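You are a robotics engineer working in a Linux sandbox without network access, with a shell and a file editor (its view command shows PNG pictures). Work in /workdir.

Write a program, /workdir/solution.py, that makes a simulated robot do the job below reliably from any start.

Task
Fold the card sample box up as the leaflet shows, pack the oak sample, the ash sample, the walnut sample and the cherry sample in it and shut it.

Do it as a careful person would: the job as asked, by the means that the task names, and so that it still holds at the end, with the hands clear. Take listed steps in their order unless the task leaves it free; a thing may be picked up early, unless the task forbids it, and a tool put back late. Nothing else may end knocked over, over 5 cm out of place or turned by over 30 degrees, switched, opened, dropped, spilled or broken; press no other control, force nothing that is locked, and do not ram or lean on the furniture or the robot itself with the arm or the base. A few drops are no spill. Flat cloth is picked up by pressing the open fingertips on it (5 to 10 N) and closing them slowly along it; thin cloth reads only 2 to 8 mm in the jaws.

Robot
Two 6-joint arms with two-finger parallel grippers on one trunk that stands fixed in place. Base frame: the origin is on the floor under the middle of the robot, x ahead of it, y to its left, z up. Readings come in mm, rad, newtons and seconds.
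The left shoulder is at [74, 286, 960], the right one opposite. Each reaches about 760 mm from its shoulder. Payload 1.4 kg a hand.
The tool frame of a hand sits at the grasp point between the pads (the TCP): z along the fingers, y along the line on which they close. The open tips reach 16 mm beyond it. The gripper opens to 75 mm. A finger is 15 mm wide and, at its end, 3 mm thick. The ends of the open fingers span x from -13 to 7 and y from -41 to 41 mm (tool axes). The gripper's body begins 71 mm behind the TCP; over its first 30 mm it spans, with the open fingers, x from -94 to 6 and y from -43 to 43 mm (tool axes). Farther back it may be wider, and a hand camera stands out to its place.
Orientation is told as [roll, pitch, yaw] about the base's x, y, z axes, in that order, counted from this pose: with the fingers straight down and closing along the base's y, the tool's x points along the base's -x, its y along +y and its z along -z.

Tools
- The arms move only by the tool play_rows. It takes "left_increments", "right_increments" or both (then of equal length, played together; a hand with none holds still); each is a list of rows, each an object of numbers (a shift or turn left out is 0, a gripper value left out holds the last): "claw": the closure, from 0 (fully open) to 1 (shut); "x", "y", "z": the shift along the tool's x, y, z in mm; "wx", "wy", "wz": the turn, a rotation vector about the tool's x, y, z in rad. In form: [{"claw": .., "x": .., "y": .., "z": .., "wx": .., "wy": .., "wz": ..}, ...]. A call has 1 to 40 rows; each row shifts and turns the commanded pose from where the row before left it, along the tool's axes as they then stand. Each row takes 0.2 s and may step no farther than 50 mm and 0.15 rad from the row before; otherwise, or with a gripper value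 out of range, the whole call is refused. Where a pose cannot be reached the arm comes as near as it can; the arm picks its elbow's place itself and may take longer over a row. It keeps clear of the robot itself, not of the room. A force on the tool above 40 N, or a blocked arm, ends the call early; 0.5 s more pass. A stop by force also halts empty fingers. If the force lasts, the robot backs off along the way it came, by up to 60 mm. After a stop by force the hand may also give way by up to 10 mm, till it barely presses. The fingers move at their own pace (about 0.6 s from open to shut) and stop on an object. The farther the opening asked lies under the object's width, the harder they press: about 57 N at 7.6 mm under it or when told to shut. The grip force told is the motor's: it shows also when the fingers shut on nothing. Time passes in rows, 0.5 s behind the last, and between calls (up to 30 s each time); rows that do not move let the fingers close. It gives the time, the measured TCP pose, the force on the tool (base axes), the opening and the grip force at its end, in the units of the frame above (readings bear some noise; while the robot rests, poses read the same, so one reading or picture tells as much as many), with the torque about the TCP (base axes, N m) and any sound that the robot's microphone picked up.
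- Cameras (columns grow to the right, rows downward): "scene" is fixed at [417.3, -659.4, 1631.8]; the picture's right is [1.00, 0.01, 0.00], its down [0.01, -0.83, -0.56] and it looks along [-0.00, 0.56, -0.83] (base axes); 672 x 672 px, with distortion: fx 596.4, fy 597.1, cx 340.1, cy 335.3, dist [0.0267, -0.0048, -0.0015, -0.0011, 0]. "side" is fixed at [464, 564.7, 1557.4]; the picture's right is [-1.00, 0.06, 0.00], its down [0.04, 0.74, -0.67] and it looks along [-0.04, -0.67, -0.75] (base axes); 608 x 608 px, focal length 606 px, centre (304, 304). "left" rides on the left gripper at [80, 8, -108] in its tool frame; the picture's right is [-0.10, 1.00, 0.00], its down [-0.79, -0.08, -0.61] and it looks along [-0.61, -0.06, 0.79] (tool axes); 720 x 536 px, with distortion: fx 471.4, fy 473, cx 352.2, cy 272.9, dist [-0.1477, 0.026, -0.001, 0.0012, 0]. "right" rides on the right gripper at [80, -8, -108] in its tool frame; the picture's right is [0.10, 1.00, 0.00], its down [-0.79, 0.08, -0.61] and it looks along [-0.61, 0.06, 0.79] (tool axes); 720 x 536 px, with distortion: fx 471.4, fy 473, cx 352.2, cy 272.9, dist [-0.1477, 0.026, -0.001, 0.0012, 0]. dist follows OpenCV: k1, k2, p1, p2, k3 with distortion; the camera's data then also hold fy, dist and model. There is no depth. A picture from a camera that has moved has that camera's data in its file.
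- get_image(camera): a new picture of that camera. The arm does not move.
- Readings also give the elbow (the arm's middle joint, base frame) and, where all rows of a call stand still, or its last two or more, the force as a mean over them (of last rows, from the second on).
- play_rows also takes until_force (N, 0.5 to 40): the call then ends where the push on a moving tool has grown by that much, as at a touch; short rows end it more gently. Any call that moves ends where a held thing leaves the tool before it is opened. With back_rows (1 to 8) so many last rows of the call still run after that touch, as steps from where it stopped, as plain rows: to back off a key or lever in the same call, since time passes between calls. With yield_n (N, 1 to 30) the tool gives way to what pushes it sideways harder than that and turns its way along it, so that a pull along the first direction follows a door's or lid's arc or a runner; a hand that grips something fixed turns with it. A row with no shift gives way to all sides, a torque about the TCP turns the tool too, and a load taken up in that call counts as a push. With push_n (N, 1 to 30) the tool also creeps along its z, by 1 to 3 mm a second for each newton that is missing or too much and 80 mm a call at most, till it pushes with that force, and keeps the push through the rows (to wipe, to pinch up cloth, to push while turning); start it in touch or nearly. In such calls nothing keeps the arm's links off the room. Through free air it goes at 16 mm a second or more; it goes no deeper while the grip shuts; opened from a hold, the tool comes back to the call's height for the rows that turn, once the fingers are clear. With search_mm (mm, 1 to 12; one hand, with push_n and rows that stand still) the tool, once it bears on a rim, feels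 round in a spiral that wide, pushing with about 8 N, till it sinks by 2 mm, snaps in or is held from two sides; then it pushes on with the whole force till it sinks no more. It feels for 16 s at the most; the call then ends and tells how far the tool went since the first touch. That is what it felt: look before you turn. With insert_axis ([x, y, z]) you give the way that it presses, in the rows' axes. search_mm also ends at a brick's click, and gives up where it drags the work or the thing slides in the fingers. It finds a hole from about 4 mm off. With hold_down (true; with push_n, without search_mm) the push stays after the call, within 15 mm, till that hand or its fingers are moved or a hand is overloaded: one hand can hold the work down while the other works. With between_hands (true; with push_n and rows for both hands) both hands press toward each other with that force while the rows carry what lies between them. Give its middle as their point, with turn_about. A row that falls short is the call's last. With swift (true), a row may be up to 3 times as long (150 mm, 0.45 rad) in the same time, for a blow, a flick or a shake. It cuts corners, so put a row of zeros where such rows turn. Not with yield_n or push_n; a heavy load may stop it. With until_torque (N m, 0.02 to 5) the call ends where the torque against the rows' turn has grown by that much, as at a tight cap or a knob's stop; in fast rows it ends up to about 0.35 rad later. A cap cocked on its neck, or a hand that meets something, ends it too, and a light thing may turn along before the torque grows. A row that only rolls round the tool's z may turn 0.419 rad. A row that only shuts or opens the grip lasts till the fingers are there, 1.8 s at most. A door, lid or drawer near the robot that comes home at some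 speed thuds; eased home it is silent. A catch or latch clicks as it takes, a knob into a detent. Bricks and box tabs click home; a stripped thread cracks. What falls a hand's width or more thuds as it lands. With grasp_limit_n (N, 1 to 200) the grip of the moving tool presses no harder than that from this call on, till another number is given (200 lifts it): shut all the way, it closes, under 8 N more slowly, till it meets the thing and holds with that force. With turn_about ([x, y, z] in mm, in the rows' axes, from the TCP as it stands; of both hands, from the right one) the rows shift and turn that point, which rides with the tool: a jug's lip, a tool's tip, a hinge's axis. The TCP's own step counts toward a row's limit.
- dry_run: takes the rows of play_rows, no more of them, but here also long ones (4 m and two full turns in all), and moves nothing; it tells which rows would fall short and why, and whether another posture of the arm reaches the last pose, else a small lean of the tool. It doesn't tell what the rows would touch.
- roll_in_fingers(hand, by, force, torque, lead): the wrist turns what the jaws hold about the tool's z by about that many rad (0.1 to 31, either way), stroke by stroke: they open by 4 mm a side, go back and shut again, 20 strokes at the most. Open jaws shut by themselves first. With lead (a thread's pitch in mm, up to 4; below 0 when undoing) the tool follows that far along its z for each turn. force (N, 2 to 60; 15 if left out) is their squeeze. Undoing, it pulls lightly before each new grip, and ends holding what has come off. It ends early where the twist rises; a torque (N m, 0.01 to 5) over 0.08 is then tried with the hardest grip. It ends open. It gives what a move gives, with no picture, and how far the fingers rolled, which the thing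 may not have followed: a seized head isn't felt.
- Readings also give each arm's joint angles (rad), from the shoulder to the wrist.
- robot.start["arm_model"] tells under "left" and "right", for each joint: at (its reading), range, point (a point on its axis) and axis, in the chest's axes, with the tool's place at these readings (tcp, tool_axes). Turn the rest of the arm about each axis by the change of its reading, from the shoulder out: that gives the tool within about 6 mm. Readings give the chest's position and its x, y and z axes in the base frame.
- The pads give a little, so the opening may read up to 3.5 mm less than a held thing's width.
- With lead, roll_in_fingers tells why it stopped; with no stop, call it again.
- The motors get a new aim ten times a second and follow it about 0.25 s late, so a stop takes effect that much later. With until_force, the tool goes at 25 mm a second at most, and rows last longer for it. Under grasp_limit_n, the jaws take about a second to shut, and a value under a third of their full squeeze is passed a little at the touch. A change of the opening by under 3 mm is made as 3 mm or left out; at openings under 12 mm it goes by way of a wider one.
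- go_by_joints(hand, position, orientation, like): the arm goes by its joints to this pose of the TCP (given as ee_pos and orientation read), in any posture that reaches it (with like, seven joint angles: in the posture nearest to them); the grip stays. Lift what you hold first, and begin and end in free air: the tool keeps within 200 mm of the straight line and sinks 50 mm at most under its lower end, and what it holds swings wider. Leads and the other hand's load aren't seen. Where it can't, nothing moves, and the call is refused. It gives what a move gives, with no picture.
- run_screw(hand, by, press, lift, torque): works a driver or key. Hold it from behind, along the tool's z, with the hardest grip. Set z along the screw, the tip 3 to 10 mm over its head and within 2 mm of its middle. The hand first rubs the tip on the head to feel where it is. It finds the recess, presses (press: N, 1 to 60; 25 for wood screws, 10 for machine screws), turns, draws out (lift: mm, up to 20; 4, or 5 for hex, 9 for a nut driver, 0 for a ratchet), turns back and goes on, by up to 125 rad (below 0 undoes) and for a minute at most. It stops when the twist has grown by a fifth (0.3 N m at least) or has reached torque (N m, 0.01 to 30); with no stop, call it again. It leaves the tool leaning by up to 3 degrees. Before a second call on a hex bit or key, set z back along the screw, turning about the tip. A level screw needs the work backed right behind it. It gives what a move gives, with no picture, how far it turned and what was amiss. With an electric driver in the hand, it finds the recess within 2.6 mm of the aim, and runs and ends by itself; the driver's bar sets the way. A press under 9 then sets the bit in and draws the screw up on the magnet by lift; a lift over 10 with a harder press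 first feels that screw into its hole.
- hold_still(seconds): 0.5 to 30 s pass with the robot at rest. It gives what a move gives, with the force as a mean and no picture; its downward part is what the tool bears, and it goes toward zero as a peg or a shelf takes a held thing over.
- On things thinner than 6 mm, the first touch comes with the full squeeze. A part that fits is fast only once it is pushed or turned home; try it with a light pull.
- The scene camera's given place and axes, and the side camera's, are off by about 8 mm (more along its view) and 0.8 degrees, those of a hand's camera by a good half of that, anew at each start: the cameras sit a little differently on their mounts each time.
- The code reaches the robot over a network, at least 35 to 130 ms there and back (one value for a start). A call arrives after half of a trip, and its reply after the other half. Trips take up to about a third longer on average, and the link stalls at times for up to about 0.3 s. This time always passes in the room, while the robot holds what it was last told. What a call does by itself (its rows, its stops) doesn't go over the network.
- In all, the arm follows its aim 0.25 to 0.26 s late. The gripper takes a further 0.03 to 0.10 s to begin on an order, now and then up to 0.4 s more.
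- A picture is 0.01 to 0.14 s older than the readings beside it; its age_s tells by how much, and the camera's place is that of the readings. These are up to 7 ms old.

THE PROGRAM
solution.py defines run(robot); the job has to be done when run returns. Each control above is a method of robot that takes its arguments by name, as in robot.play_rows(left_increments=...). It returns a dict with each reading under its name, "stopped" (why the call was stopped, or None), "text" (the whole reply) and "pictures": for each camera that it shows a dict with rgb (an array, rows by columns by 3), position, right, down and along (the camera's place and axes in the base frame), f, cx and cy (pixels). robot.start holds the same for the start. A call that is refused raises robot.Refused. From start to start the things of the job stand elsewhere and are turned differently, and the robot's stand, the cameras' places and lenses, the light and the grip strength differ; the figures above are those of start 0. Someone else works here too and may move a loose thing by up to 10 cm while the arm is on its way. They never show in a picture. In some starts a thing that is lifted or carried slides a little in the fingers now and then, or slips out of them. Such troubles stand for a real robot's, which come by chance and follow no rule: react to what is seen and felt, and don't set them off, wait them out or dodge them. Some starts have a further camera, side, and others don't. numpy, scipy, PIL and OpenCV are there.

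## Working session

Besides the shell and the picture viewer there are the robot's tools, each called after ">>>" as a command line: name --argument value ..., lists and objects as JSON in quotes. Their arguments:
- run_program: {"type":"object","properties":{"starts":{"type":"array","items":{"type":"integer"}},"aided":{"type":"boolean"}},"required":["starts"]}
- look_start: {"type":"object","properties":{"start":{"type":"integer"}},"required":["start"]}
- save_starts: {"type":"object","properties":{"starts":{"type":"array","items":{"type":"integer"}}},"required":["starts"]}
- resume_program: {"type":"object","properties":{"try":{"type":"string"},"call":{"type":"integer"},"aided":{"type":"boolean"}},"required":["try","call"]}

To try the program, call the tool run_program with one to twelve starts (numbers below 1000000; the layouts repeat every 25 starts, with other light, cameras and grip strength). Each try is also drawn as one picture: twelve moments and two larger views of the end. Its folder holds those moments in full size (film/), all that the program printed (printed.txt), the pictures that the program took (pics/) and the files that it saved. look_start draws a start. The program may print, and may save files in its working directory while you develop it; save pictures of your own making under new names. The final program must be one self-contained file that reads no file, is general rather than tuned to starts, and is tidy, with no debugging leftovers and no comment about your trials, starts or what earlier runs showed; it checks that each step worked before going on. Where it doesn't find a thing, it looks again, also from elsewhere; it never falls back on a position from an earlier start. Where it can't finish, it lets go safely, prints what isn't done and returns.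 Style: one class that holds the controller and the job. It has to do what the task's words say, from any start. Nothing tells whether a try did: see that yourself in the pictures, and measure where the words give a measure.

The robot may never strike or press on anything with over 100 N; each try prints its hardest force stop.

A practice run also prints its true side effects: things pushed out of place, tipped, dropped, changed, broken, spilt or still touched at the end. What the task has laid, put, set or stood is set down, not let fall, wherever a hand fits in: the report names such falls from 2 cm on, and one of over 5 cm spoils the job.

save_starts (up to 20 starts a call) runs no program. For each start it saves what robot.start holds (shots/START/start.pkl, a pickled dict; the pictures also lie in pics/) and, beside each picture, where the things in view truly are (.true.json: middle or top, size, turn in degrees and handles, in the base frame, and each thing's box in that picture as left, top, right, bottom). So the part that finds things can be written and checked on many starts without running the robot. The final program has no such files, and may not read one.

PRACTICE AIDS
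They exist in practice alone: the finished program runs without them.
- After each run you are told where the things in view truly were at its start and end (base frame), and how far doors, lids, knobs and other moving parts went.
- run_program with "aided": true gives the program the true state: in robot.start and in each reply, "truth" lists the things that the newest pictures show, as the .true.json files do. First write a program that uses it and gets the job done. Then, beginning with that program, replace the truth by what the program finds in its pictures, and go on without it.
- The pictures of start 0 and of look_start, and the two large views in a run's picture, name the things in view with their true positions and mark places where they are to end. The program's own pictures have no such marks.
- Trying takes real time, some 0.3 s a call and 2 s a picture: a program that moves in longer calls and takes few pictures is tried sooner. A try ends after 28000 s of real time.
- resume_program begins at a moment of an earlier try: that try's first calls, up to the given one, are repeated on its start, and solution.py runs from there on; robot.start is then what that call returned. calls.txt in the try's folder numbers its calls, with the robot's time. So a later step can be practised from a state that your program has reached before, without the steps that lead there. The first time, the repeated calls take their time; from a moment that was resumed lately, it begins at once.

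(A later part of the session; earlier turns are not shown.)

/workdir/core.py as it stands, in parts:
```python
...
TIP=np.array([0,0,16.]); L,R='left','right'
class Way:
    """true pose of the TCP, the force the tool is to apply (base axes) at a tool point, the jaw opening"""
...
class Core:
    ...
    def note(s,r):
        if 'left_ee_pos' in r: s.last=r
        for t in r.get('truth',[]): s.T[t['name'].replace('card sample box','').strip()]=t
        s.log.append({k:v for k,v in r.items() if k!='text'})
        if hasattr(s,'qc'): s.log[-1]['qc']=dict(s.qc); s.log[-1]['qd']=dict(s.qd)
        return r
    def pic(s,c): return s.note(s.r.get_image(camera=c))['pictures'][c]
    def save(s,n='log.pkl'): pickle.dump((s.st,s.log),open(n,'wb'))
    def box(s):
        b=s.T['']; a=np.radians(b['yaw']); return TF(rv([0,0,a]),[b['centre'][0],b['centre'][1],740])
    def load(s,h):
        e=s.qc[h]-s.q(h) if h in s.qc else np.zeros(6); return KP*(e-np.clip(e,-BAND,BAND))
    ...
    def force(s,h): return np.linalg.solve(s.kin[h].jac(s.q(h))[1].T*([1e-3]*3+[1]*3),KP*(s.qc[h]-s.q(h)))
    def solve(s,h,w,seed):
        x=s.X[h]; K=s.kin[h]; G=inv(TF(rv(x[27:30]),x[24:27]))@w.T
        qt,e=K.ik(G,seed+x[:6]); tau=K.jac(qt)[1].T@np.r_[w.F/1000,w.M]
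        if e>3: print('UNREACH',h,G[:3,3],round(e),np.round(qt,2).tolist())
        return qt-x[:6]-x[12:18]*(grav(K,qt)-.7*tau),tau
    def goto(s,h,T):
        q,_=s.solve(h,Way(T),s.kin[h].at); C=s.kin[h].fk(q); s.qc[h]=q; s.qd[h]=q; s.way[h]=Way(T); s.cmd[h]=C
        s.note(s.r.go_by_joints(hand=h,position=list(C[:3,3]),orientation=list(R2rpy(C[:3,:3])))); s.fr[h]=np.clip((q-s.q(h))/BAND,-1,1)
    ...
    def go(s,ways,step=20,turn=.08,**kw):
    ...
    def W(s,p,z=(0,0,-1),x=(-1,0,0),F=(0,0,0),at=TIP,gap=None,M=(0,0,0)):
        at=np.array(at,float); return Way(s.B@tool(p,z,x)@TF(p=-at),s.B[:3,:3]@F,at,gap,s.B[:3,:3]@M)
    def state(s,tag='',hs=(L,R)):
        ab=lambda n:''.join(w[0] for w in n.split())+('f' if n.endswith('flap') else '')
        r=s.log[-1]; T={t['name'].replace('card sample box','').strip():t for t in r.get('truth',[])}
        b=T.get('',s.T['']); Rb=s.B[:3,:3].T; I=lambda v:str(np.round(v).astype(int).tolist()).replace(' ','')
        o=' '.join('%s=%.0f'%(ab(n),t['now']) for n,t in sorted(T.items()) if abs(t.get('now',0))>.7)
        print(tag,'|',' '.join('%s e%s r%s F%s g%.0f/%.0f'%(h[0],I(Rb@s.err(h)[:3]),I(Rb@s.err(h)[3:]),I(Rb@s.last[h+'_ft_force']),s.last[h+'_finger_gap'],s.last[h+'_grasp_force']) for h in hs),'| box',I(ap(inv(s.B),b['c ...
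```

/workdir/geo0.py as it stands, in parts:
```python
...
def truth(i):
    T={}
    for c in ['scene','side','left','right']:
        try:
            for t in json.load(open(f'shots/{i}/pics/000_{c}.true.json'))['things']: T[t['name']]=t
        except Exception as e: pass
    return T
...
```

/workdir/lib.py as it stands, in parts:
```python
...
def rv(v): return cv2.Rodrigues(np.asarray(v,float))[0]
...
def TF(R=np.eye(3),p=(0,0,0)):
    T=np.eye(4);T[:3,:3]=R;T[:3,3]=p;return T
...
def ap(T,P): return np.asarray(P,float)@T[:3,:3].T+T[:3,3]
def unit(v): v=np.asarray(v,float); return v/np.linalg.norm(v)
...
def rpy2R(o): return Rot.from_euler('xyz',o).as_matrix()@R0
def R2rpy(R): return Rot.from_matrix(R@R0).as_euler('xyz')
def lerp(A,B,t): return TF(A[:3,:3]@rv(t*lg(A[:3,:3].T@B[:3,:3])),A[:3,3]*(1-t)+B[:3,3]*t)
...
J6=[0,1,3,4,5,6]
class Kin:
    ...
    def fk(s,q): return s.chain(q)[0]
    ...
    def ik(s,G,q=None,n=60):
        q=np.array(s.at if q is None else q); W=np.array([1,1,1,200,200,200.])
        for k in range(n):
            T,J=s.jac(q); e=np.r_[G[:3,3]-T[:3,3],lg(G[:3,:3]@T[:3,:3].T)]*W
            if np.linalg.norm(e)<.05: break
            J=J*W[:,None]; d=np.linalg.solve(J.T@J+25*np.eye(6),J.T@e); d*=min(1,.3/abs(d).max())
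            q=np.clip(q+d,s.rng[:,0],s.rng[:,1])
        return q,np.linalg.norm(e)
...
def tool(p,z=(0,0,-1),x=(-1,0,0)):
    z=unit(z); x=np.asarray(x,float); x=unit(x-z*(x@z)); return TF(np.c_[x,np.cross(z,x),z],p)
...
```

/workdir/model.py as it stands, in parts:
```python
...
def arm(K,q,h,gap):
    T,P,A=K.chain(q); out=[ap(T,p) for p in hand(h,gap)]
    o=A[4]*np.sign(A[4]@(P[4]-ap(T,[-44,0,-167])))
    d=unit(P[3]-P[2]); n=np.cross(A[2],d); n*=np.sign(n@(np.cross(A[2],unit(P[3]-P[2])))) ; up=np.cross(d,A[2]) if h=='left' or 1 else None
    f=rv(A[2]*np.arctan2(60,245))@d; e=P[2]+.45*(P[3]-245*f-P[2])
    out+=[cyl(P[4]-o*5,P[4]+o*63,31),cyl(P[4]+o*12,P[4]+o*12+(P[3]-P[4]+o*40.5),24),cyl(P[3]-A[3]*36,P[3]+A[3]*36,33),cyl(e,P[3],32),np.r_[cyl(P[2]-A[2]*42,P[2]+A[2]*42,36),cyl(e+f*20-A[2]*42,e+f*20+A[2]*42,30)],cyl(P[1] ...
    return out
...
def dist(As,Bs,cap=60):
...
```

View /workdir/v/a.png

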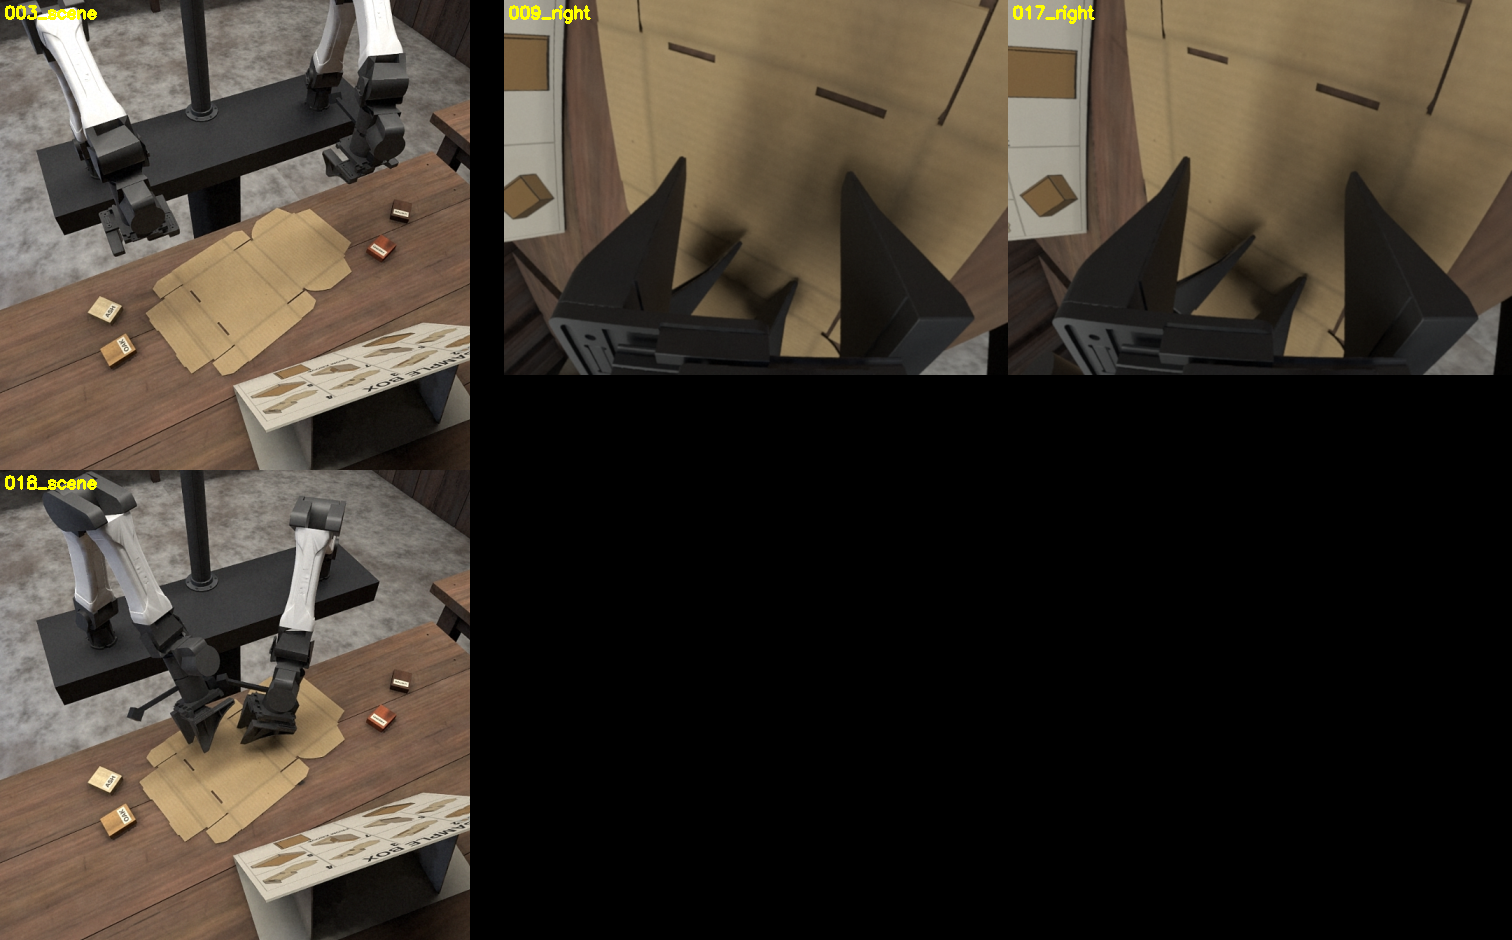

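```bash
cd /workdir
cat > fake.py <<'EOF'
from lib import *
import model,geo0,sys,runpy,os
class Refused(Exception): pass
class Fake:
    Refused=Refused
    def __init__(s,i):
        s.start=pickle.load(open(f'/workdir/shots/{i}/start.pkl','rb')); s.truth=list(geo0.truth(i).values()); s.start['truth']=s.truth
        s.K={h:Kin(s.start,h) for h in('left','right')}; s.q={h:np.array(s.start[h+'_joint angles'])[J6] for h in s.K}
        s.cmd={h:s.K[h].fk(s.q[h]) for h in s.K}; s.gap={h:75. for h in s.K}; s.n=0
    def read(s):
        s.n+=1; r=dict(stopped=None,truth=s.truth,pictures={},text='')
        for h in s.K:
            T=s.K[h].fk(s.q[h]); r.update({h+'_ee_pos':T[:3,3],h+'_orientation':R2rpy(T[:3,:3]),h+'_joint angles':np.insert(s.q[h],2,0),h+'_ft_force':np.zeros(3),h+'_mean force':np.zeros(3),h+'_finger_gap':s.gap[h],h+'_grasp_force':0})
        x=model.dist(*[model.arm(s.K[h],s.q[h],h,s.gap[h]) for h in s.K],25)
        if x[0]<25: print('   [call %d arms %.0f mm (%s,%s)]'%(s.n,*x))
        return r
    def go_by_joints(s,hand,position,orientation,like=None):
        s.cmd[hand]=TF(rpy2R(orientation),position); s.q[hand],e=model.solve(hand,s.cmd[hand]); return s.read()
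    def play_rows(s,**kw):
        for h in s.K:
            for w in kw.get(h+'_increments',[]):
                p=[w.get(k,0) for k in 'xyz']; a=[w.get('w'+k,0) for k in 'xyz']
                if np.linalg.norm(p)>50 or np.linalg.norm(a)>.15: print('   [call %d row too long]'%s.n,h,np.linalg.norm(p),np.linalg.norm(a))
                s.cmd[h]=s.cmd[h]@TF(rv(a),p); s.q[h],e=s.K[h].ik(s.cmd[h],s.q[h])
                if 'claw' in w: s.gap[h]=75*(1-w['claw'])
        return s.read()
    def hold_still(s,seconds): return s.read()
    def get_image(s,camera): return dict(pictures=s.start['pictures'],truth=s.truth)
if __name__=='__main__':
    r=Fake(int(sys.argv[1])); os.chdir('/tmp'); runpy.run_path('/workdir/solution.py')['run'](r)
EOF
python3 - <<'EOF'
import re
s=open('/workdir/core.py').read()
s=s.replace("if e>3: print('UNREACH',h,G[:3,3],round(e),np.round(qt,2).tolist())","if e>3: s.save(); raise RuntimeError('UNREACH %s %s %d %s'%(h,G[:3,3],e,np.round(qt,2).tolist()))")
open('/workdir/core.py','w').write(s)
EOF
cat > reach.py <<'EOF'
from model import *
# largest radius from the shoulder for a tip on the table, by radial lean (positive: fingers point away from the shoulder)
K=KIN['right']; print(K.pt[0])
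for zt in(742,790,860):
  for name,x in(('cam back',(-1,0,0)),('cam side',(0,1,0))):
    o=[]
    for lean in(-45,-30,-15,0,15,30,45,60):
        ok=[];q=K.at
        for r in range(150,800,10):
            l=np.radians(lean); G=tool([K.pt[0][0]+r,K.pt[0][1],zt],[np.sin(l),0,-np.cos(l)],x)@TF(p=-TIP) if 0 else tool([K.pt[0][0]+r,K.pt[0][1],zt],[np.sin(l),0,-np.cos(l)],x)@TF(p=[0,0,-16])
            q,e=K.ik(G,K.at if not ok else q,25)
            if e<1 and (q>K.rng[:,0]+.06).all() and (q<K.rng[:,1]-.06).all(): ok.append(r)
        o.append('%d:%s'%(lean,(min(ok),max(ok)) if ok else '-'))
    print(zt,name,' '.join(o))
EOF
python3 reach.py
```

```text
[  60.1 -300.   919.1]
742 cam back -45:(150, 260) -30:(150, 340) -15:(150, 420) 0:(150, 490) 15:(150, 550) 30:(210, 620) 45:(270, 680) 60:(350, 730)
742 cam side -45:(150, 270) -30:(150, 370) -15:(150, 450) 0:(150, 530) 15:(180, 600) 30:(250, 660) 45:(290, 710) 60:(410, 740)
790 cam back -45:(150, 230) -30:(150, 320) -15:(150, 400) 0:(150, 480) 15:(150, 550) 30:(180, 620) 45:(270, 680) 60:(320, 730)
790 cam side -45:(150, 240) -30:(150, 340) -15:(150, 440) 0:(150, 520) 15:(150, 590) 30:(230, 660) 45:(300, 710) 60:(360, 750)
860 cam back -45:(150, 180) -30:(150, 260) -15:(150, 360) 0:(150, 460) 15:(150, 530) 30:(150, 600) 45:(150, 670) 60:(300, 730)
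860 cam side -45:(150, 160) -30:(150, 270) -15:(150, 390) 0:(150, 500) 15:(150, 580) 30:(150, 640) 45:(250, 710) 60:(340, 750)
```

```bash
cd /workdir
cat > solution.py <<'EOF'
import sys; sys.path.insert(0,'/workdir')
from core import *
def run(robot):
    d=Core(robot,12); d.B=d.box()
    d.goto(L,tool([330,250,900])); d.goto(R,tool([330,-150,900])); d.pic('scene')
    H=lambda z,F=(0,0,0):d.W([0,170,z],[0,.6,-1],[-1,0,0],F=F,gap=0)
    d.go({R:[H(80),H(12)]}); d.go({R:H(3,(0,0,-15))},step=4); d.state('hold',[R])
    x=np.array([-1.,0,0])
    def P(v,zi,psi,F=(0,0),gap=50):
        psi=np.radians(psi); z=np.array([0,-np.sin(psi),-np.cos(psi)])
        return d.W([0,v,zi],z,x,F=(0,F[0],F[1]),at=[0,gap/2,16],gap=gap)
    def A(th,psi,F=0,r=40.7,dip=1.5):
        t=np.radians(th); p=np.radians(psi)
        return P(267.6+r*np.cos(t)+1.5*np.sin(t)-dip*np.sin(p),1.5+r*np.sin(t)-dip*np.cos(p),psi,(-F*np.cos(t),-F*np.sin(t)))
    d.go({L:[P(320,60,20),P(320,10,20)]}); d.go({L:[P(318,0,20,(0,-1)),P(308,0,20,(-1,-1))]},step=4);d.state('edge',[L]); d.go({L:P(308,0,20,(-6,-1)),R:H(3,(0,6,-15))}); d.state('edge',[L]); d.pic('left')
    for th in [5,10,15,20,25,30]:
        d.go({L:A(th,20+th/3,6)},step=4); d.state(str(th),[L])
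    d.pic('left'); d.pic('scene')
    for th in [40,55,70,90,110,125,140]:
        psi=min(30,90-th*.8); F=0
        d.go({L:A(th,psi,0,dip=8),R:H(3,(0,0,-15))},step=4); d.state('to %d'%th,[L]); print('      F',d.B[:3,:3].T@d.force(L)[:3])
        d.go({L:A(th-35,min(30,90-(th-35)*.8),0,dip=8,r=50) if th>45 else A(25,30,0,dip=8,r=55)},step=6); d.state('   back',[])
    d.note(robot.hold_still(seconds=30)); d.state('wait',[])
    d.pic('scene')
    d.save()
EOF
python3 fake.py 12 | grep -v '|\|F \['
```

```text
   [call 24 arms 0 mm (15,16)]
   [call 26 arms 0 mm (15,15)]
```

```bash
cd /workdir && python3 - <<'EOF'
s=open('solution.py').read()
s=s.replace("t=np.radians(th); p=np.radians(psi)","t=np.radians(th); p=np.radians(min(psi,90-th))")
s=s.replace("psi=min(30,90-th*.8)","psi=np.clip(90-th*.8,10,30)").replace("min(30,90-(th-35)*.8)","psi").replace("[0,.6,-1]","[0,.8,-1]")
open('solution.py','w').write(s)
EOF
python3 fake.py 12 | grep -v '|\|F \['
```

```text
(no output)
```

>>> run_program --starts '[12]' --aided true

```text
start 12: the program ran to its end; ended at 78 s after 33 calls; force stops 0; side effects: sample box lid is still touched; picture: runs/019_start12/film.png
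truly, at the start (base frame, mm): card sample box middle [445.0, -132.0, 741.0], turned 14.0 degrees; oak sample middle [467.0, -399.0, 748.0], turned -169.0 degrees; card sample box inside top [445.0, -130.0, 743.0], turned 14.0 degrees; ash sample middle [367.0, -400.0, 748.0], turned 130.0 degrees; walnut sample middle [411.0, 349.0, 748.0], turned 45.0 degrees; cherry sample middle [485.0, 234.0, 748.0], turned 20.0 degrees; card sample box left side middle [333.0, -160.0, 741.0], turned to 0.0 degrees (shut 90.0, open 0.0); card sample box left front ear middle [358.0, -259.0, 741.0], turned to -0.0 degrees (shut 90.0, open 0.0); card sample box front wall middle [470.0, -229.0, 741.0], turned to -0.0 degrees (shut 90.0, open 0.0); card sample box left lid wing middle [294.0, 36.0, 741.0], turned to 0.0 degrees (shut 90.0, open 0.0); card sample box left back ear middle [308.0, -63.0, 741.0], turned to 0.0 degrees (shut 90.0, open 0.0); card sample box wall top middle [477.0, -256.0, 741.0], turned to -0.0 degrees (shut 90.0, open 0.0); card sample box inner wall middle [483.0, -282.0, 741.0], turned to 0.0 degrees (shut 90.0, open 0.0); card sample box lid middle [397.0, 59.0, 741.0], turned to 0.0 degrees (shut 90.0, open 0.0); card sample box back wall middle [420.0, -34.0, 741.0], turned to -0.0 degrees (shut 90.0, open 0.0); card sample box lid flap middle [374.0, 147.0, 741.0], turned to 0.0 degrees (shut 90.0, open 0.0)
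truly, at the end (base frame, mm): card sample box middle [445.0, -131.0, 742.0], turned 14.0 degrees; oak sample middle [467.0, -399.0, 748.0], turned -169.0 degrees; card sample box inside top [445.0, -130.0, 743.0], turned 14.0 degrees; ash sample middle [367.0, -400.0, 748.0], turned 130.0 degrees; walnut sample middle [411.0, 349.0, 748.0], turned 45.0 degrees; cherry sample middle [485.0, 234.0, 748.0], turned 20.0 degrees; card sample box lid middle [397.0, 59.0, 741.0], turned to 0.0 degrees (shut 90.0, open 0.0); card sample box back wall middle [420.0, -34.0, 741.0], turned to -0.0 degrees (shut 90.0, open 0.0); card sample box lid flap middle [374.0, 147.0, 742.0], turned to 0.7 degrees (shut 90.0, open 0.0); card sample box left lid wing middle [294.0, 36.0, 742.0], turned to 0.1 degrees (shut 90.0, open 0.0); card sample box right lid wing middle [498.0, 88.0, 742.0], turned to 0.1 degrees (shut 90.0, open 0.0); card sample box left back ear middle [308.0, -63.0, 742.0], turned to -0.0 degrees (shut 90.0, open 0.0); card sample box right back ear middle [532.0, -6.0, 741.0], turned to -0.0 degrees (shut 90.0, open 0.0); card sample box left side middle [333.0, -160.0, 742.0], turned to -0.0 degrees (shut 90.0, open 0.0); card sample box right side middle [557.0, -103.0, 741.0], turned to -0.0 degrees (shut 90.0, open 0.0); card sample box front wall middle [470.0, -229.0, 742.0], turned to -0.0 degrees (shut 90.0, open 0.0)
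truly, parts that move: card sample box left side turns from 90 (shut) to 0 (open) degrees: 0 at the start, 0 to 0 on the way, -0 at the end; card sample box left front ear turns from 90 (shut) to 0 (open) degrees: -0 at the start, -0 to -0 on the way, -0 at the end; card sample box front wall turns from 90 (shut) to 0 (open) degrees: -0 at the start, -0 to -0 on the way, -0 at the end; card sample box left lid wing turns from 90 (shut) to 0 (open) degrees: 0 at the start, 0 to 0.1 on the way, 0.1 at the end; card sample box left back ear turns from 90 (shut) to 0 (open) degrees: 0 at the start, 0 to 0 on the way, -0 at the end; card sample box wall top turns from 90 (shut) to 0 (open) degrees: -0 at the start, -0 to -0 on the way, -0 at the end; card sample box inner wall turns from 90 (shut) to 0 (open) degrees: 0 at the start, 0 to 0 on the way, 0 at the end; card sample box lid turns from 90 (shut) to 0 (open) degrees: 0 at the start, 0 to 0 on the way, 0 at the end
hold | r e[-3,-3,2] r[-1,0,0] F[-1,-2,20] g0/35 | box [0,0,2] 14 0  
edge | l e[-2,9,1] r[2,1,1] F[-3,6,6] g50/2 | box [0,0,2] 14 0  
edge | l e[0,-2,1] r[0,0,0] F[-5,9,3] g50/2 | box [0,0,2] 14 0  
5 | l e[1,-1,-1] r[0,0,0] F[3,3,-2] g50/2 | box [0,0,2] 14 0  
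10 | l e[1,-1,-3] r[0,0,0] F[4,2,-3] g50/3 | box [0,0,2] 14 0 lff=3 
15 | l e[0,0,-4] r[0,0,0] F[4,1,-3] g50/3 | box [0,0,2] 14 0 lff=6 
20 | l e[8,-20,11] r[-5,-2,-2] F[1,1,0] g50/0 | box [0,0,2] 14 0  
25 | l e[4,-19,7] r[-5,-2,-2] F[1,-1,1] g50/0 | box [0,0,2] 14 0  
30 | l e[4,-17,5] r[-4,-1,-1] F[3,-1,-2] g50/0 | box [0,0,2] 14 0  
to 40 | l e[3,-2,-1] r[0,-1,0] F[-3,2,2] g50/0 | box [0,0,2] 14 0  
      F [ 5.1 -2.9 -1.1]
   back |  | box [0,0,2] 14 0  
to 55 | l e[-2,1,0] r[0,1,0] F[-3,2,0] g50/0 | box [0,0,2] 14 0  
      F [ 0.1 -1.8  4.5]
   back |  | box [0,0,2] 14 0  
to 70 | l e[-1,0,-1] r[0,1,0] F[1,0,-4] g50/0 | box [0,0,2] 14 0  
      F [-3.4 -0.   4.5]
   back |  | box [0,0,2] 14 0  
to 90 | l e[-2,2,-2] r[0,0,0] F[-4,3,2] g50/0 | box [0,0,2] 14 0  
      F [ 7.7 -6.1 -1.2]
   back |  | box [0,0,2] 14 0  
to 110 | l e[-1,2,-1] r[0,0,0] F[-5,6,1] g50/0 | box [0,0,2] 14 0  
      F [ 8.1 -8.1 -1.1]
   back |  | box [0,0,2] 14 0  
to 125 | l e[-1,2,0] r[0,0,0] F[-3,3,1] g50/0 | box [0,0,2] 14 0  
      F [ 6.8 -7.5 -2.2]
   back |  | box [0,0,2] 14 0  
to 140 | l e[-1,1,-1] r[0,0,0] F[-2,4,2] g50/0 | box [0,0,2] 14 0  
      F [ 4.2 -4.9 -1.9]
   back |  | box [0,0,2] 14 0  
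wait |  | box [0,1,2] 14 0
```

```bash
cd /workdir && cat > solution.py <<'EOF'
import sys; sys.path.insert(0,'/workdir')
from core import *
def run(robot):
    d=Core(robot,12); d.B=d.box()
    d.goto(L,tool([330,200,900])); d.goto(R,tool([330,-350,900])); d.pic('scene')
    def P(dd,zi,phi,gap,F=0,cmd=None,share=1.):
        phi=np.radians(phi); z=np.array([0,np.sin(phi),-np.cos(phi)])
        w=d.W([0,267.6-dd,zi],z,[-1,0,0],at=[0,-gap/2,16],gap=cmd); return Way(w.T,(0,0,-F),np.array([0,-gap/2*share,16]),cmd)
    for sq in (8,12,16,20):
        d.B=d.box()
        d.go({L:[P(26,40,-2.3,75,cmd=75),P(26,10,-2.3,75)]},grasp_limit_n=200); d.go({L:P(26,3,-2.3,75,8,share=0)},step=4)
        d.go({L:P(26,3,-2.3,67,20,cmd=0,share=.6)},grasp_limit_n=sq); d.note(robot.hold_still(seconds=1)); d.state('squeeze %d'%sq,[L]); ok=True
        for th in [4,8,12,16,20,25,30,40,50,60]:
            g=d.last['left_finger_gap']
            if th==4: dd=g-40.7
            t=np.radians(th); e=np.array([dd+40.7*np.cos(t),40.7*np.sin(t)-2.5]); phi=np.degrees(np.arctan2(e[1],e[0]))
            d.go({L:P(dd,3,phi,np.hypot(*e),20)},turn=.05); d.state(str(th),[L])
            if d.T['lid flap']['now']<th-10: ok=False; break
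        d.go({L:P(dd,3,phi,np.hypot(*e),3,cmd=75)}); d.go({L:P(dd,50,phi,75)}); d.state('free',[])
        if ok: break
    d.note(robot.hold_still(seconds=20)); d.state('wait',[]); d.pic('scene')
    d.save()
EOF
python3 fake.py 12 | grep -v '|\|F \['
```

```text
Traceback (most recent call last):
  File "/workdir/fake.py", line 30, in <module>
    r=Fake(int(sys.argv[1])); os.chdir('/tmp'); runpy.run_path('/workdir/solution.py')['run'](r)
                                                ~~~~~~~~~~~~~~~~~~~~~~~~~~~~~~~~~~~~~~~~~~~~~^^^
  File "/workdir/solution.py", line 17, in run
    d.go({L:P(dd,3,phi,np.hypot(*e),20)},turn=.05); d.state(str(th),[L])
    ~~~~^^^^^^^^^^^^^^^^^^^^^^^^^^^^^^^^^^^^^^^^^^
  File "/workdir/core.py", line 65, in go
    w=s.way[h].to(g,(i+1)/m); q,tau=s.solve(h,w,s.qd[h]); s.fr[h]=np.clip(s.fr[h]+(q-s.qd[h])/.003,-1,1); s.qd[h]=q
                                    ~~~~~~~^^^^^^^^^^^^^
  File "/workdir/core.py", line 41, in solve
    if e>3: s.save(); raise RuntimeError('UNREACH %s %s %d %s'%(h,G[:3,3],e,np.round(qt,2).tolist()))
                      ^^^^^^^^^^^^^^^^^^^^^^^^^^^^^^^^^^^^^^^^^^^^^^^^^^^^^^^^^^^^^^^^^^^^^^^^^^^^^^^
RuntimeError: UNREACH left [372.3 140.8 747.7] 26 [0.6, 1.37, 0.82, 1.54, 2.06, 1.02]
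```

>>> run_program --starts '[12]' --aided true

```text
start 12: the program crashed; ended at 38 s after 30 calls; force stops 0; side effects: sample box lid is still touched; picture: runs/020_start12/film.png
truly, at the start (base frame, mm): card sample box middle [445.0, -132.0, 741.0], turned 14.0 degrees; oak sample middle [467.0, -399.0, 748.0], turned -169.0 degrees; card sample box inside top [445.0, -130.0, 743.0], turned 14.0 degrees; ash sample middle [367.0, -400.0, 748.0], turned 130.0 degrees; walnut sample middle [411.0, 349.0, 748.0], turned 45.0 degrees; cherry sample middle [485.0, 234.0, 748.0], turned 20.0 degrees; card sample box left side middle [333.0, -160.0, 741.0], turned to 0.0 degrees (shut 90.0, open 0.0); card sample box left front ear middle [358.0, -259.0, 741.0], turned to -0.0 degrees (shut 90.0, open 0.0); card sample box front wall middle [470.0, -229.0, 741.0], turned to -0.0 degrees (shut 90.0, open 0.0); card sample box left lid wing middle [294.0, 36.0, 741.0], turned to 0.0 degrees (shut 90.0, open 0.0); card sample box left back ear middle [308.0, -63.0, 741.0], turned to 0.0 degrees (shut 90.0, open 0.0); card sample box wall top middle [477.0, -256.0, 741.0], turned to -0.0 degrees (shut 90.0, open 0.0); card sample box inner wall middle [483.0, -282.0, 741.0], turned to 0.0 degrees (shut 90.0, open 0.0); card sample box lid middle [397.0, 59.0, 741.0], turned to 0.0 degrees (shut 90.0, open 0.0); card sample box back wall middle [420.0, -34.0, 741.0], turned to -0.0 degrees (shut 90.0, open 0.0); card sample box lid flap middle [374.0, 147.0, 741.0], turned to 0.0 degrees (shut 90.0, open 0.0)
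truly, at the end (base frame, mm): card sample box middle [448.0, -136.0, 742.0], turned 14.0 degrees; oak sample middle [467.0, -399.0, 748.0], turned -169.0 degrees; card sample box inside top [447.0, -135.0, 743.0], turned 14.0 degrees; ash sample middle [367.0, -400.0, 748.0], turned 130.0 degrees; walnut sample middle [411.0, 349.0, 748.0], turned 45.0 degrees; cherry sample middle [485.0, 234.0, 748.0], turned 20.0 degrees; card sample box lid flap middle [380.0, 141.0, 749.0], turned to 22.0 degrees (shut 90.0, open 0.0); card sample box lid middle [401.0, 54.0, 741.0], turned to -0.0 degrees (shut 90.0, open 0.0); card sample box right lid wing middle [503.0, 82.0, 742.0], turned to 0.1 degrees (shut 90.0, open 0.0); card sample box left lid wing middle [298.0, 32.0, 742.0], turned to 0.1 degrees (shut 90.0, open 0.0); card sample box left front ear middle [360.0, -263.0, 742.0], turned to 0.0 degrees (shut 90.0, open 0.0); card sample box back wall middle [424.0, -39.0, 742.0], turned to 0.0 degrees (shut 90.0, open 0.0); card sample box right back ear middle [536.0, -12.0, 742.0], turned to 0.0 degrees (shut 90.0, open 0.0); card sample box left back ear middle [312.0, -67.0, 742.0], turned to 0.0 degrees (shut 90.0, open 0.0); card sample box inner wall middle [485.0, -287.0, 742.0], turned to 0.0 degrees (shut 90.0, open 0.0); card sample box wall top middle [478.0, -261.0, 742.0], turned to 0.0 degrees (shut 90.0, open 0.0)
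truly, parts that move: card sample box left side turns from 90 (shut) to 0 (open) degrees: 0 at the start, 0 to 0 on the way, 0 at the end; card sample box left front ear turns from 90 (shut) to 0 (open) degrees: -0 at the start, -0 to -0 on the way, 0 at the end; card sample box front wall turns from 90 (shut) to 0 (open) degrees: -0 at the start, -0 to -0 on the way, -0 at the end; card sample box left lid wing turns from 90 (shut) to 0 (open) degrees: 0 at the start, 0 to 0.1 on the way, 0.1 at the end; card sample box left back ear turns from 90 (shut) to 0 (open) degrees: 0 at the start, 0 to 0 on the way, 0 at the end; card sample box wall top turns from 90 (shut) to 0 (open) degrees: -0 at the start, -0 to -0 on the way, 0 at the end; card sample box inner wall turns from 90 (shut) to 0 (open) degrees: 0 at the start, 0 to 0 on the way, 0 at the end; card sample box lid turns from 90 (shut) to 0 (open) degrees: 0 at the start, 0 to 0 on the way, -0 at the end
squeeze 8 | l e[-4,0,0] r[0,1,0] F[-1,1,22] g64/10 | box [0,2,2] 14 0  
4 | l e[-4,-1,0] r[0,1,0] F[-2,2,21] g64/10 | box [0,2,2] 14 0 lff=4 
8 | l e[-4,-1,0] r[-1,1,0] F[-2,5,22] g64/10 | box [0,2,2] 14 0 lff=8 
12 | l e[-4,-1,0] r[0,1,0] F[-2,2,21] g64/7 | box [0,2,2] 14 0 lff=12 
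16 | l e[-5,-1,0] r[0,1,1] F[-3,4,22] g63/7 | box [0,2,2] 14 0 lff=16 
20 | l e[-5,0,0] r[-1,1,0] F[0,2,23] g63/5 | box [0,2,2] 14 0 lff=20 
25 | l e[-2,-10,-3] r[-1,0,1] F[-3,2,19] g36/0 | box [1,5,2] 14 0 lff=4 
free |  | box [1,5,2] 14 0 lff=4 
squeeze 12 | l e[-2,1,0] r[0,0,0] F[0,3,22] g63/14 | box [0,3,2] 14 0 lff=4 
4 | l e[-2,-1,0] r[0,0,0] F[-2,3,22] g63/13 | box [0,3,2] 14 0 lff=8 
8 | l e[-2,0,-1] r[-1,1,0] F[-2,5,22] g63/13 | box [0,3,2] 14 0 lff=9 
12 | l e[-2,-1,0] r[0,1,0] F[-3,4,22] g62/12 | box [0,3,2] 14 0 lff=14 
16 | l e[-2,0,0] r[-1,1,0] F[-1,3,22] g62/10 | box [0,3,2] 14 0 lff=17 
20 | l e[-2,0,0] r[0,1,0] F[-2,5,22] g62/8 | box [0,3,2] 14 0 lff=22 
25 | l e[-2,0,0] r[0,1,0] F[-2,3,22] g61/12 | box [0,3,2] 14 0 lff=27 
30 | l e[-2,0,0] r[0,1,0] F[-3,5,20] g60/8 | box [0,3,2] 14 0 lff=32 
40 | l e[-2,1,0] r[0,0,0] F[-3,5,21] g57/7 | box [0,3,2] 14 0 lff=43 
50 | l e[-2,6,-2] r[2,0,0] F[-4,5,21] g43/5 | box [0,-3,2] 14 0 lff=43 
60 | l e[-3,9,-3] r[2,1,0] F[-5,7,19] g36/8 | box [0,-6,2] 14 0 lff=44 
Traceback (most recent call last):
  File "solution.py", line 19, in run
    d.go({L:P(dd,3,phi,np.hypot(*e),3,cmd=75)}); d.go({L:P(dd,50,phi,75)}); d.state('free',[])
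                                                 ~~~~^^^^^^^^^^^^^^^^^^^^^
  File "/workdir/core.py", line 65, in go
    w=s.way[h].to(g,(i+1)/m); q,tau=s.solve(h,w,s.qd[h]); s.fr[h]=np.clip(s.fr[h]+(q-s.qd[h])/.003,-1,1); s.qd[h]=q
                                    ~~~~~~~^^^^^^^^^^^^^
  File "/workdir/core.py", line 41, in solve
    if e>3: s.save(); raise RuntimeError('UNREACH %s %s %d %s'%(h,G[:3,3],e,np.round(qt,2).tolist()))
                      ^^^^^^^^^^^^^^^^^^^^^^^^^^^^^^^^^^^^^^^^^^^^^^^^^^^^^^^^^^^^^^^^^^^^^^^^^^^^^^^
RuntimeError: UNREACH left [378.1 124.3 797.4] 6 [0.6, 1.16, 0.94, 1.54, 1.98, 0.95]
```

```bash
cd /workdir
cat > job.py <<'EOF'
from core import *
UP=np.array([0,0,1.]); rad=np.radians
class Job(Core):
    def ease(s,h,p,side=0.):
        """a comfortable direction of the fingers and of the camera side for a tip at world point p"""
        d=(p-s.kin[h].pt[0])*[1,1,0]; r=np.linalg.norm(d); d/=r
        z=d*np.tan(rad(np.clip((r-390)/4.5,0,50)))-UP+[0,side*(1 if h==R else -1),0]
        return z,-d
    def tipway(s,h,p,F=(0,0,0),side=0.,gap=0): return Way(tool(p,*s.ease(h,p,side))@TF(p=-TIP),F,gap=gap)
    def drag(s,B1,N=7,mu=.5):
        B0=s.box(); pts={L:[0,200,3],R:[0,-50,3]}
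        w=lambda h,B,dz=0,F=(0,0,0):s.tipway(h,ap(B,pts[h])+dz*UP,F,.15)
        s.go({h:[w(h,B0,60),w(h,B0,8)] for h in pts}); s.go({h:w(h,B0,0,-N*UP) for h in pts},step=4); s.state('press')
        D={h:unit(ap(B1,p)-ap(B0,p)) for h,p in pts.items()}
        s.go({h:[w(h,lerp(B0,B1,t),0,N*(mu*D[h]-UP)) for t in np.linspace(0,1,4)] for h in pts},step=8); s.B=B1; s.state('dragged')
        s.go({h:[w(h,B1,0,-N*UP),w(h,B1),w(h,B1,60)] for h in pts},step=10); s.state('up',[])
    def pinch(s,h,c,o,Lp,x,final,name):
        c=np.array(c,float); o=np.array(o,float); x=np.array(x,float); sg=np.sign(np.cross(-UP,x)@o)
        def P(dd,zi,phi,gap,F=0,cmd=None,share=1.):
            z=o*np.sin(rad(phi))-UP*np.cos(rad(phi))
            w=s.W(c-o*dd+zi*UP,z,x,at=[0,-sg*gap/2,16]); return Way(w.T,(0,0,-F),np.array([0,-sg*gap/2*share,16]),cmd)
        def gap_at(dd,hc,phi):
            p=rad(phi); th=p+np.arcsin(np.clip((hc+dd*np.sin(p)+1.5*np.cos(p))/Lp,-1,1))
            return (Lp*np.cos(th)+dd)*np.cos(p)+(Lp*np.sin(th)-1.5)*np.sin(p),np.degrees(th)
        st=lambda t:s.state(name+' '+t,[h])
        th=0; dd=67-Lp
        s.go({h:[P(dd,70,-2.3,75,cmd=75),P(dd,10,-2.3,75)]},grasp_limit_n=200)
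        for stage in range(2):
            p0=-2.3 if stage==0 else 0; reach=Lp*np.cos(rad(th))
            s.go({h:P(dd,3,p0,75,8,share=0 if stage==0 else 1)},step=4)
            s.go({h:P(dd,3,p0,reach+dd,20,cmd=0,share=.6 if stage==0 else 1)},grasp_limit_n=16); s.note(s.r.hold_still(seconds=.5)); st('squeeze')
            g=s.last[h+'_finger_gap']+2; dd=g-reach; hc=Lp*np.sin(rad(th))-1.5+g*np.sin(rad(-p0))
            s.go({h:[P(dd,3,p,gap_at(dd,hc,p)[0],20) for p in (10,20,30)]},turn=.035); g,th=gap_at(dd,hc,30); st('bent %.0f'%th); th-=21
            s.go({h:[P(dd,3,30,g,3),P(dd,6,30,g)]}); s.go({h:[P(dd,8,30,75,cmd=75)]},grasp_limit_n=200); dd=67-Lp if stage==0 else 15
            s.go({h:P(dd,8,0,75)}); st('free')
        reach=Lp*np.cos(rad(th))
        s.go({h:P(dd,3,0,75,4)},step=4); s.go({h:P(dd,3,0,reach+dd,4,cmd=reach+dd)},grasp_limit_n=30); st('touch')
        s.go({h:[P(8,3,10,30,4,cmd=30),P(1.5,3,10,3,4,cmd=0)]},step=3); s.note(s.r.hold_still(seconds=.5)); st('clamp')
        s.go({h:[P(1.5,3,final-90,3,4)]},turn=.04); st('over')
        s.go({h:[P(1.5,4,0,3,0)]},turn=.04); s.go({h:[P(15,6,0,30,0,cmd=30)]},grasp_limit_n=200); s.go({h:P(15,70,0,30)}); st('done')
EOF
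cat > solution.py <<'EOF'
import sys; sys.path.insert(0,'/workdir')
from job import *
def run(robot):
    d=Job(robot,12); d.B=d.box()
    d.goto(L,tool([330,200,900])); d.goto(R,tool([330,-300,900])); d.pic('scene')
    d.drag(TF(p=[410,-130,740])); d.go({L:Way(tool([300,250,900]))}); d.pic('scene')
    d.B=d.box(); d.pinch(R,[-91.6,0,0],[-1,0,0],47.8,[0,-1,0],109,'near'); d.pic('scene')
    d.B=d.box(); d.pinch(R,[91.6,0,0],[1,0,0],47.8,[0,-1,0],109,'far'); d.pic('scene')
    d.save()
EOF
python3 fake.py 12 | grep -v '|\|F \['
```

```text
Traceback (most recent call last):
  File "/workdir/fake.py", line 30, in <module>
    r=Fake(int(sys.argv[1])); os.chdir('/tmp'); runpy.run_path('/workdir/solution.py')['run'](r)
                                                ~~~~~~~~~~~~~~~~~~~~~~~~~~~~~~~~~~~~~~~~~~~~~^^^
  File "/workdir/solution.py", line 8, in run
    d.B=d.box(); d.pinch(R,[91.6,0,0],[1,0,0],47.8,[0,-1,0],109,'far'); d.pic('scene')
                 ~~~~~~~^^^^^^^^^^^^^^^^^^^^^^^^^^^^^^^^^^^^^^^^^^^^^^
  File "/workdir/job.py", line 27, in pinch
    s.go({h:[P(dd,70,-2.3,75,cmd=75),P(dd,10,-2.3,75)]},grasp_limit_n=200)
    ~~~~^^^^^^^^^^^^^^^^^^^^^^^^^^^^^^^^^^^^^^^^^^^^^^^^^^^^^^^^^^^^^^^^^^
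  File "/workdir/core.py", line 65, in go
    w=s.way[h].to(g,(i+1)/m); q,tau=s.solve(h,w,s.qd[h]); s.fr[h]=np.clip(s.fr[h]+(q-s.qd[h])/.003,-1,1); s.qd[h]=q
                                    ~~~~~~~^^^^^^^^^^^^^
  File "/workdir/core.py", line 41, in solve
    if e>3: s.save(); raise RuntimeError('UNREACH %s %s %d %s'%(h,G[:3,3],e,np.round(qt,2).tolist()))
                      ^^^^^^^^^^^^^^^^^^^^^^^^^^^^^^^^^^^^^^^^^^^^^^^^^^^^^^^^^^^^^^^^^^^^^^^^^^^^^^^
RuntimeError: UNREACH right [ 546.6 -109.5  820. ] 12 [0.45, 1.26, 0.48, 1.4, 1.56, -1.37]
```

```bash
cd /workdir && python3 - <<'EOF'
s=open('job.py').read()
s=s.replace("s.B=B1; s.state('dragged')","s.B=B1; s.state('dragged')\n        if type(s.r).__name__=='Fake': s.T[''].update(centre=B1[:3,3]+UP,yaw=np.degrees(lg(B1[:3,:3])[2]))")
s=s.replace("g=s.last[h+'_finger_gap']+2; dd=g-reach;","dd=np.clip(s.last[h+'_finger_gap']+2-reach,8,35); g=dd+reach;")
open('job.py','w').write(s)
EOF
python3 fake.py 12 | grep -v '|\|F \['
```

```text
Traceback (most recent call last):
  File "/workdir/fake.py", line 30, in <module>
    r=Fake(int(sys.argv[1])); os.chdir('/tmp'); runpy.run_path('/workdir/solution.py')['run'](r)
                                                ~~~~~~~~~~~~~~~~~~~~~~~~~~~~~~~~~~~~~~~~~~~~~^^^
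  File "/workdir/solution.py", line 8, in run
    d.B=d.box(); d.pinch(R,[91.6,0,0],[1,0,0],47.8,[0,-1,0],109,'far'); d.pic('scene')
                 ~~~~~~~^^^^^^^^^^^^^^^^^^^^^^^^^^^^^^^^^^^^^^^^^^^^^^
  File "/workdir/job.py", line 28, in pinch
    s.go({h:[P(dd,70,-2.3,75,cmd=75),P(dd,10,-2.3,75)]},grasp_limit_n=200)
    ~~~~^^^^^^^^^^^^^^^^^^^^^^^^^^^^^^^^^^^^^^^^^^^^^^^^^^^^^^^^^^^^^^^^^^
  File "/workdir/core.py", line 65, in go
    w=s.way[h].to(g,(i+1)/m); q,tau=s.solve(h,w,s.qd[h]); s.fr[h]=np.clip(s.fr[h]+(q-s.qd[h])/.003,-1,1); s.qd[h]=q
                                    ~~~~~~~^^^^^^^^^^^^^
  File "/workdir/core.py", line 41, in solve
    if e>3: s.save(); raise RuntimeError('UNREACH %s %s %d %s'%(h,G[:3,3],e,np.round(qt,2).tolist()))
                      ^^^^^^^^^^^^^^^^^^^^^^^^^^^^^^^^^^^^^^^^^^^^^^^^^^^^^^^^^^^^^^^^^^^^^^^^^^^^^^^
RuntimeError: UNREACH right [ 532.7 -129.8  820. ] 3 [0.42, 1.4, 0.19, 1.54, 1.55, -1.15]
```

>>> run_program --starts '[12]' --aided true

```text
start 12: the program crashed; ended at 61 s after 33 calls; force stops 0; side effects: none; picture: runs/021_start12/film.png
truly, at the start (base frame, mm): card sample box middle [445.0, -132.0, 741.0], turned 14.0 degrees; oak sample middle [467.0, -399.0, 748.0], turned -169.0 degrees; card sample box inside top [445.0, -130.0, 743.0], turned 14.0 degrees; ash sample middle [367.0, -400.0, 748.0], turned 130.0 degrees; walnut sample middle [411.0, 349.0, 748.0], turned 45.0 degrees; cherry sample middle [485.0, 234.0, 748.0], turned 20.0 degrees; card sample box left side middle [333.0, -160.0, 741.0], turned to 0.0 degrees (shut 90.0, open 0.0); card sample box left front ear middle [358.0, -259.0, 741.0], turned to -0.0 degrees (shut 90.0, open 0.0); card sample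 box front wall middle [470.0, -229.0, 741.0], turned to -0.0 degrees (shut 90.0, open 0.0); card sample box left lid wing middle [294.0, 36.0, 741.0], turned to 0.0 degrees (shut 90.0, open 0.0); card sample box left back ear middle [308.0, -63.0, 741.0], turned to 0.0 degrees (shut 90.0, open 0.0); card sample box wall top middle [477.0, -256.0, 741.0], turned to -0.0 degrees (shut 90.0, open 0.0); card sample box inner wall middle [483.0, -282.0, 741.0], turned to 0.0 degrees (shut 90.0, open 0.0); card sample box lid middle [397.0, 59.0, 741.0], turned to 0.0 degrees (shut 90.0, open 0.0); card sample box back wall middle [420.0, -34.0, 741.0], turned to -0.0 degrees (shut 90.0, open 0.0); card sample box lid flap middle [374.0, 147.0, 741.0], turned to 0.0 degrees (shut 90.0, open 0.0)
truly, at the end (base frame, mm): card sample box middle [459.0, -120.0, 742.0], turned 10.0 degrees; oak sample middle [467.0, -399.0, 748.0], turned -169.0 degrees; card sample box inside top [459.0, -118.0, 743.0], turned 10.0 degrees; ash sample middle [367.0, -400.0, 748.0], turned 130.0 degrees; walnut sample middle [411.0, 349.0, 748.0], turned 45.0 degrees; cherry sample middle [485.0, 234.0, 748.0], turned 20.0 degrees; card sample box left side middle [347.0, -140.0, 751.0], turned to 23.0 degrees (shut 90.0, open 0.0); card sample box left back ear middle [330.0, -41.0, 751.0], turned to 0.0 degrees (shut 90.0, open 0.0); card sample box left front ear middle [365.0, -241.0, 751.0], turned to -0.0 degrees (shut 90.0, open 0.0); card sample box front wall middle [477.0, -219.0, 742.0], turned to 0.0 degrees (shut 90.0, open 0.0); card sample box back wall middle [442.0, -21.0, 742.0], turned to -0.0 degrees (shut 90.0, open 0.0); card sample box wall top middle [482.0, -246.0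, 742.0], turned to -0.0 degrees (shut 90.0, open 0.0); card sample box lid flap middle [409.0, 163.0, 742.0], turned to 0.0 degrees (shut 90.0, open 0.0); card sample box inner wall middle [487.0, -273.0, 742.0], turned to -0.0 degrees (shut 90.0, open 0.0); card sample box left lid wing middle [320.0, 58.0, 742.0], turned to 0.1 degrees (shut 90.0, open 0.0); card sample box lid middle [425.0, 73.0, 742.0], turned to 0.0 degrees (shut 90.0, open 0.0)
truly, parts that move: card sample box left side turns from 90 (shut) to 0 (open) degrees: 0 at the start, 0 to 57.6 on the way, 23 at the end; card sample box left front ear turns from 90 (shut) to 0 (open) degrees: -0 at the start, -0 to -0 on the way, -0 at the end; card sample box front wall turns from 90 (shut) to 0 (open) degrees: -0 at the start, -0 to 0.2 on the way, 0 at the end; card sample box left lid wing turns from 90 (shut) to 0 (open) degrees: 0 at the start, 0 to 0.1 on the way, 0.1 at the end; card sample box left back ear turns from 90 (shut) to 0 (open) degrees: 0 at the start, 0 to 0 on the way, 0 at the end; card sample box wall top turns from 90 (shut) to 0 (open) degrees: -0 at the start, -0 to -0 on the way, -0 at the end; card sample box inner wall turns from 90 (shut) to 0 (open) degrees: 0 at the start, 0 to 0 on the way, -0 at the end; card sample box lid turns from 90 (shut) to 0 (open) degrees: 0 at the start, 0 to 0 on the way, 0 at the end
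press | l e[-3,0,1] r[0,0,0] F[0,2,12] g0/39 r e[-3,0,1] r[0,0,0] F[1,0,10] g0/34 | box [0,0,1] 14 0  
dragged | l e[-6,2,1] r[0,2,0] F[-4,-1,8] g0/39 r e[13,0,1] r[0,-3,0] F[8,0,5] g0/35 | box [25,0,2] 10 0  
up |  | box [24,0,2] 9 0  
near squeeze | r e[-2,-4,2] r[-1,0,0] F[-2,-1,24] g61/15 | box [-1,0,1] 9 0  
near bent 42 | r e[-5,-3,-2] r[0,1,0] F[1,1,22] g43/0 | box [-1,0,1] 9 0 ls=12 
near free | r e[1,1,0] r[0,0,0] F[3,2,-2] g75/0 | box [-3,0,2] 9 0 ls=12 
near squeeze | r e[-4,-2,2] r[-1,1,0] F[-3,0,22] g63/13 | box [-4,1,1] 9 0 ls=13 
near bent 64 | r e[-15,-1,1] r[-1,3,0] F[-1,0,18] g48/5 | box [-2,1,1] 9 0 ls=47 
near free | r e[2,1,0] r[0,0,0] F[4,1,-1] g75/0 | box [7,2,2] 9 0 ls=21 
near touch | r e[-6,0,1] r[-1,1,0] F[-2,1,4] g50/0 | box [5,2,1] 9 0 ls=21 
near clamp | r e[-15,0,15] r[-1,3,0] F[-4,1,15] g26/28 | box [11,3,1] 9 0 ls=44 
near over | r e[-11,0,22] r[-1,2,0] F[-3,0,14] g21/27 | box [11,3,1] 9 0 ls=58 
near done | r e[-3,3,-1] r[0,0,0] F[-1,-2,-3] g30/0 | box [26,6,2] 10 0 ls=23 
Traceback (most recent call last):
  File "solution.py", line 8, in run
    d.B=d.box(); d.pinch(R,[91.6,0,0],[1,0,0],47.8,[0,-1,0],109,'far'); d.pic('scene')
                 ~~~~~~~^^^^^^^^^^^^^^^^^^^^^^^^^^^^^^^^^^^^^^^^^^^^^^
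  File "/workdir/job.py", line 28, in pinch
    s.go({h:[P(dd,70,-2.3,75,cmd=75),P(dd,10,-2.3,75)]},grasp_limit_n=200)
    ~~~~^^^^^^^^^^^^^^^^^^^^^^^^^^^^^^^^^^^^^^^^^^^^^^^^^^^^^^^^^^^^^^^^^^
  File "/workdir/core.py", line 65, in go
    w=s.way[h].to(g,(i+1)/m); q,tau=s.solve(h,w,s.qd[h]); s.fr[h]=np.clip(s.fr[h]+(q-s.qd[h])/.003,-1,1); s.qd[h]=q
                                    ~~~~~~~^^^^^^^^^^^^^
  File "/workdir/core.py", line 41, in solve
    if e>3: s.save(); raise RuntimeError('UNREACH %s %s %d %s'%(h,G[:3,3],e,np.round(qt,2).tolist()))
                      ^^^^^^^^^^^^^^^^^^^^^^^^^^^^^^^^^^^^^^^^^^^^^^^^^^^^^^^^^^^^^^^^^^^^^^^^^^^^^^^
RuntimeError: UNREACH right [ 542.6 -107.8  820.1] 9 [0.46, 1.25, 0.51, 1.39, 1.56, -1.29]
```

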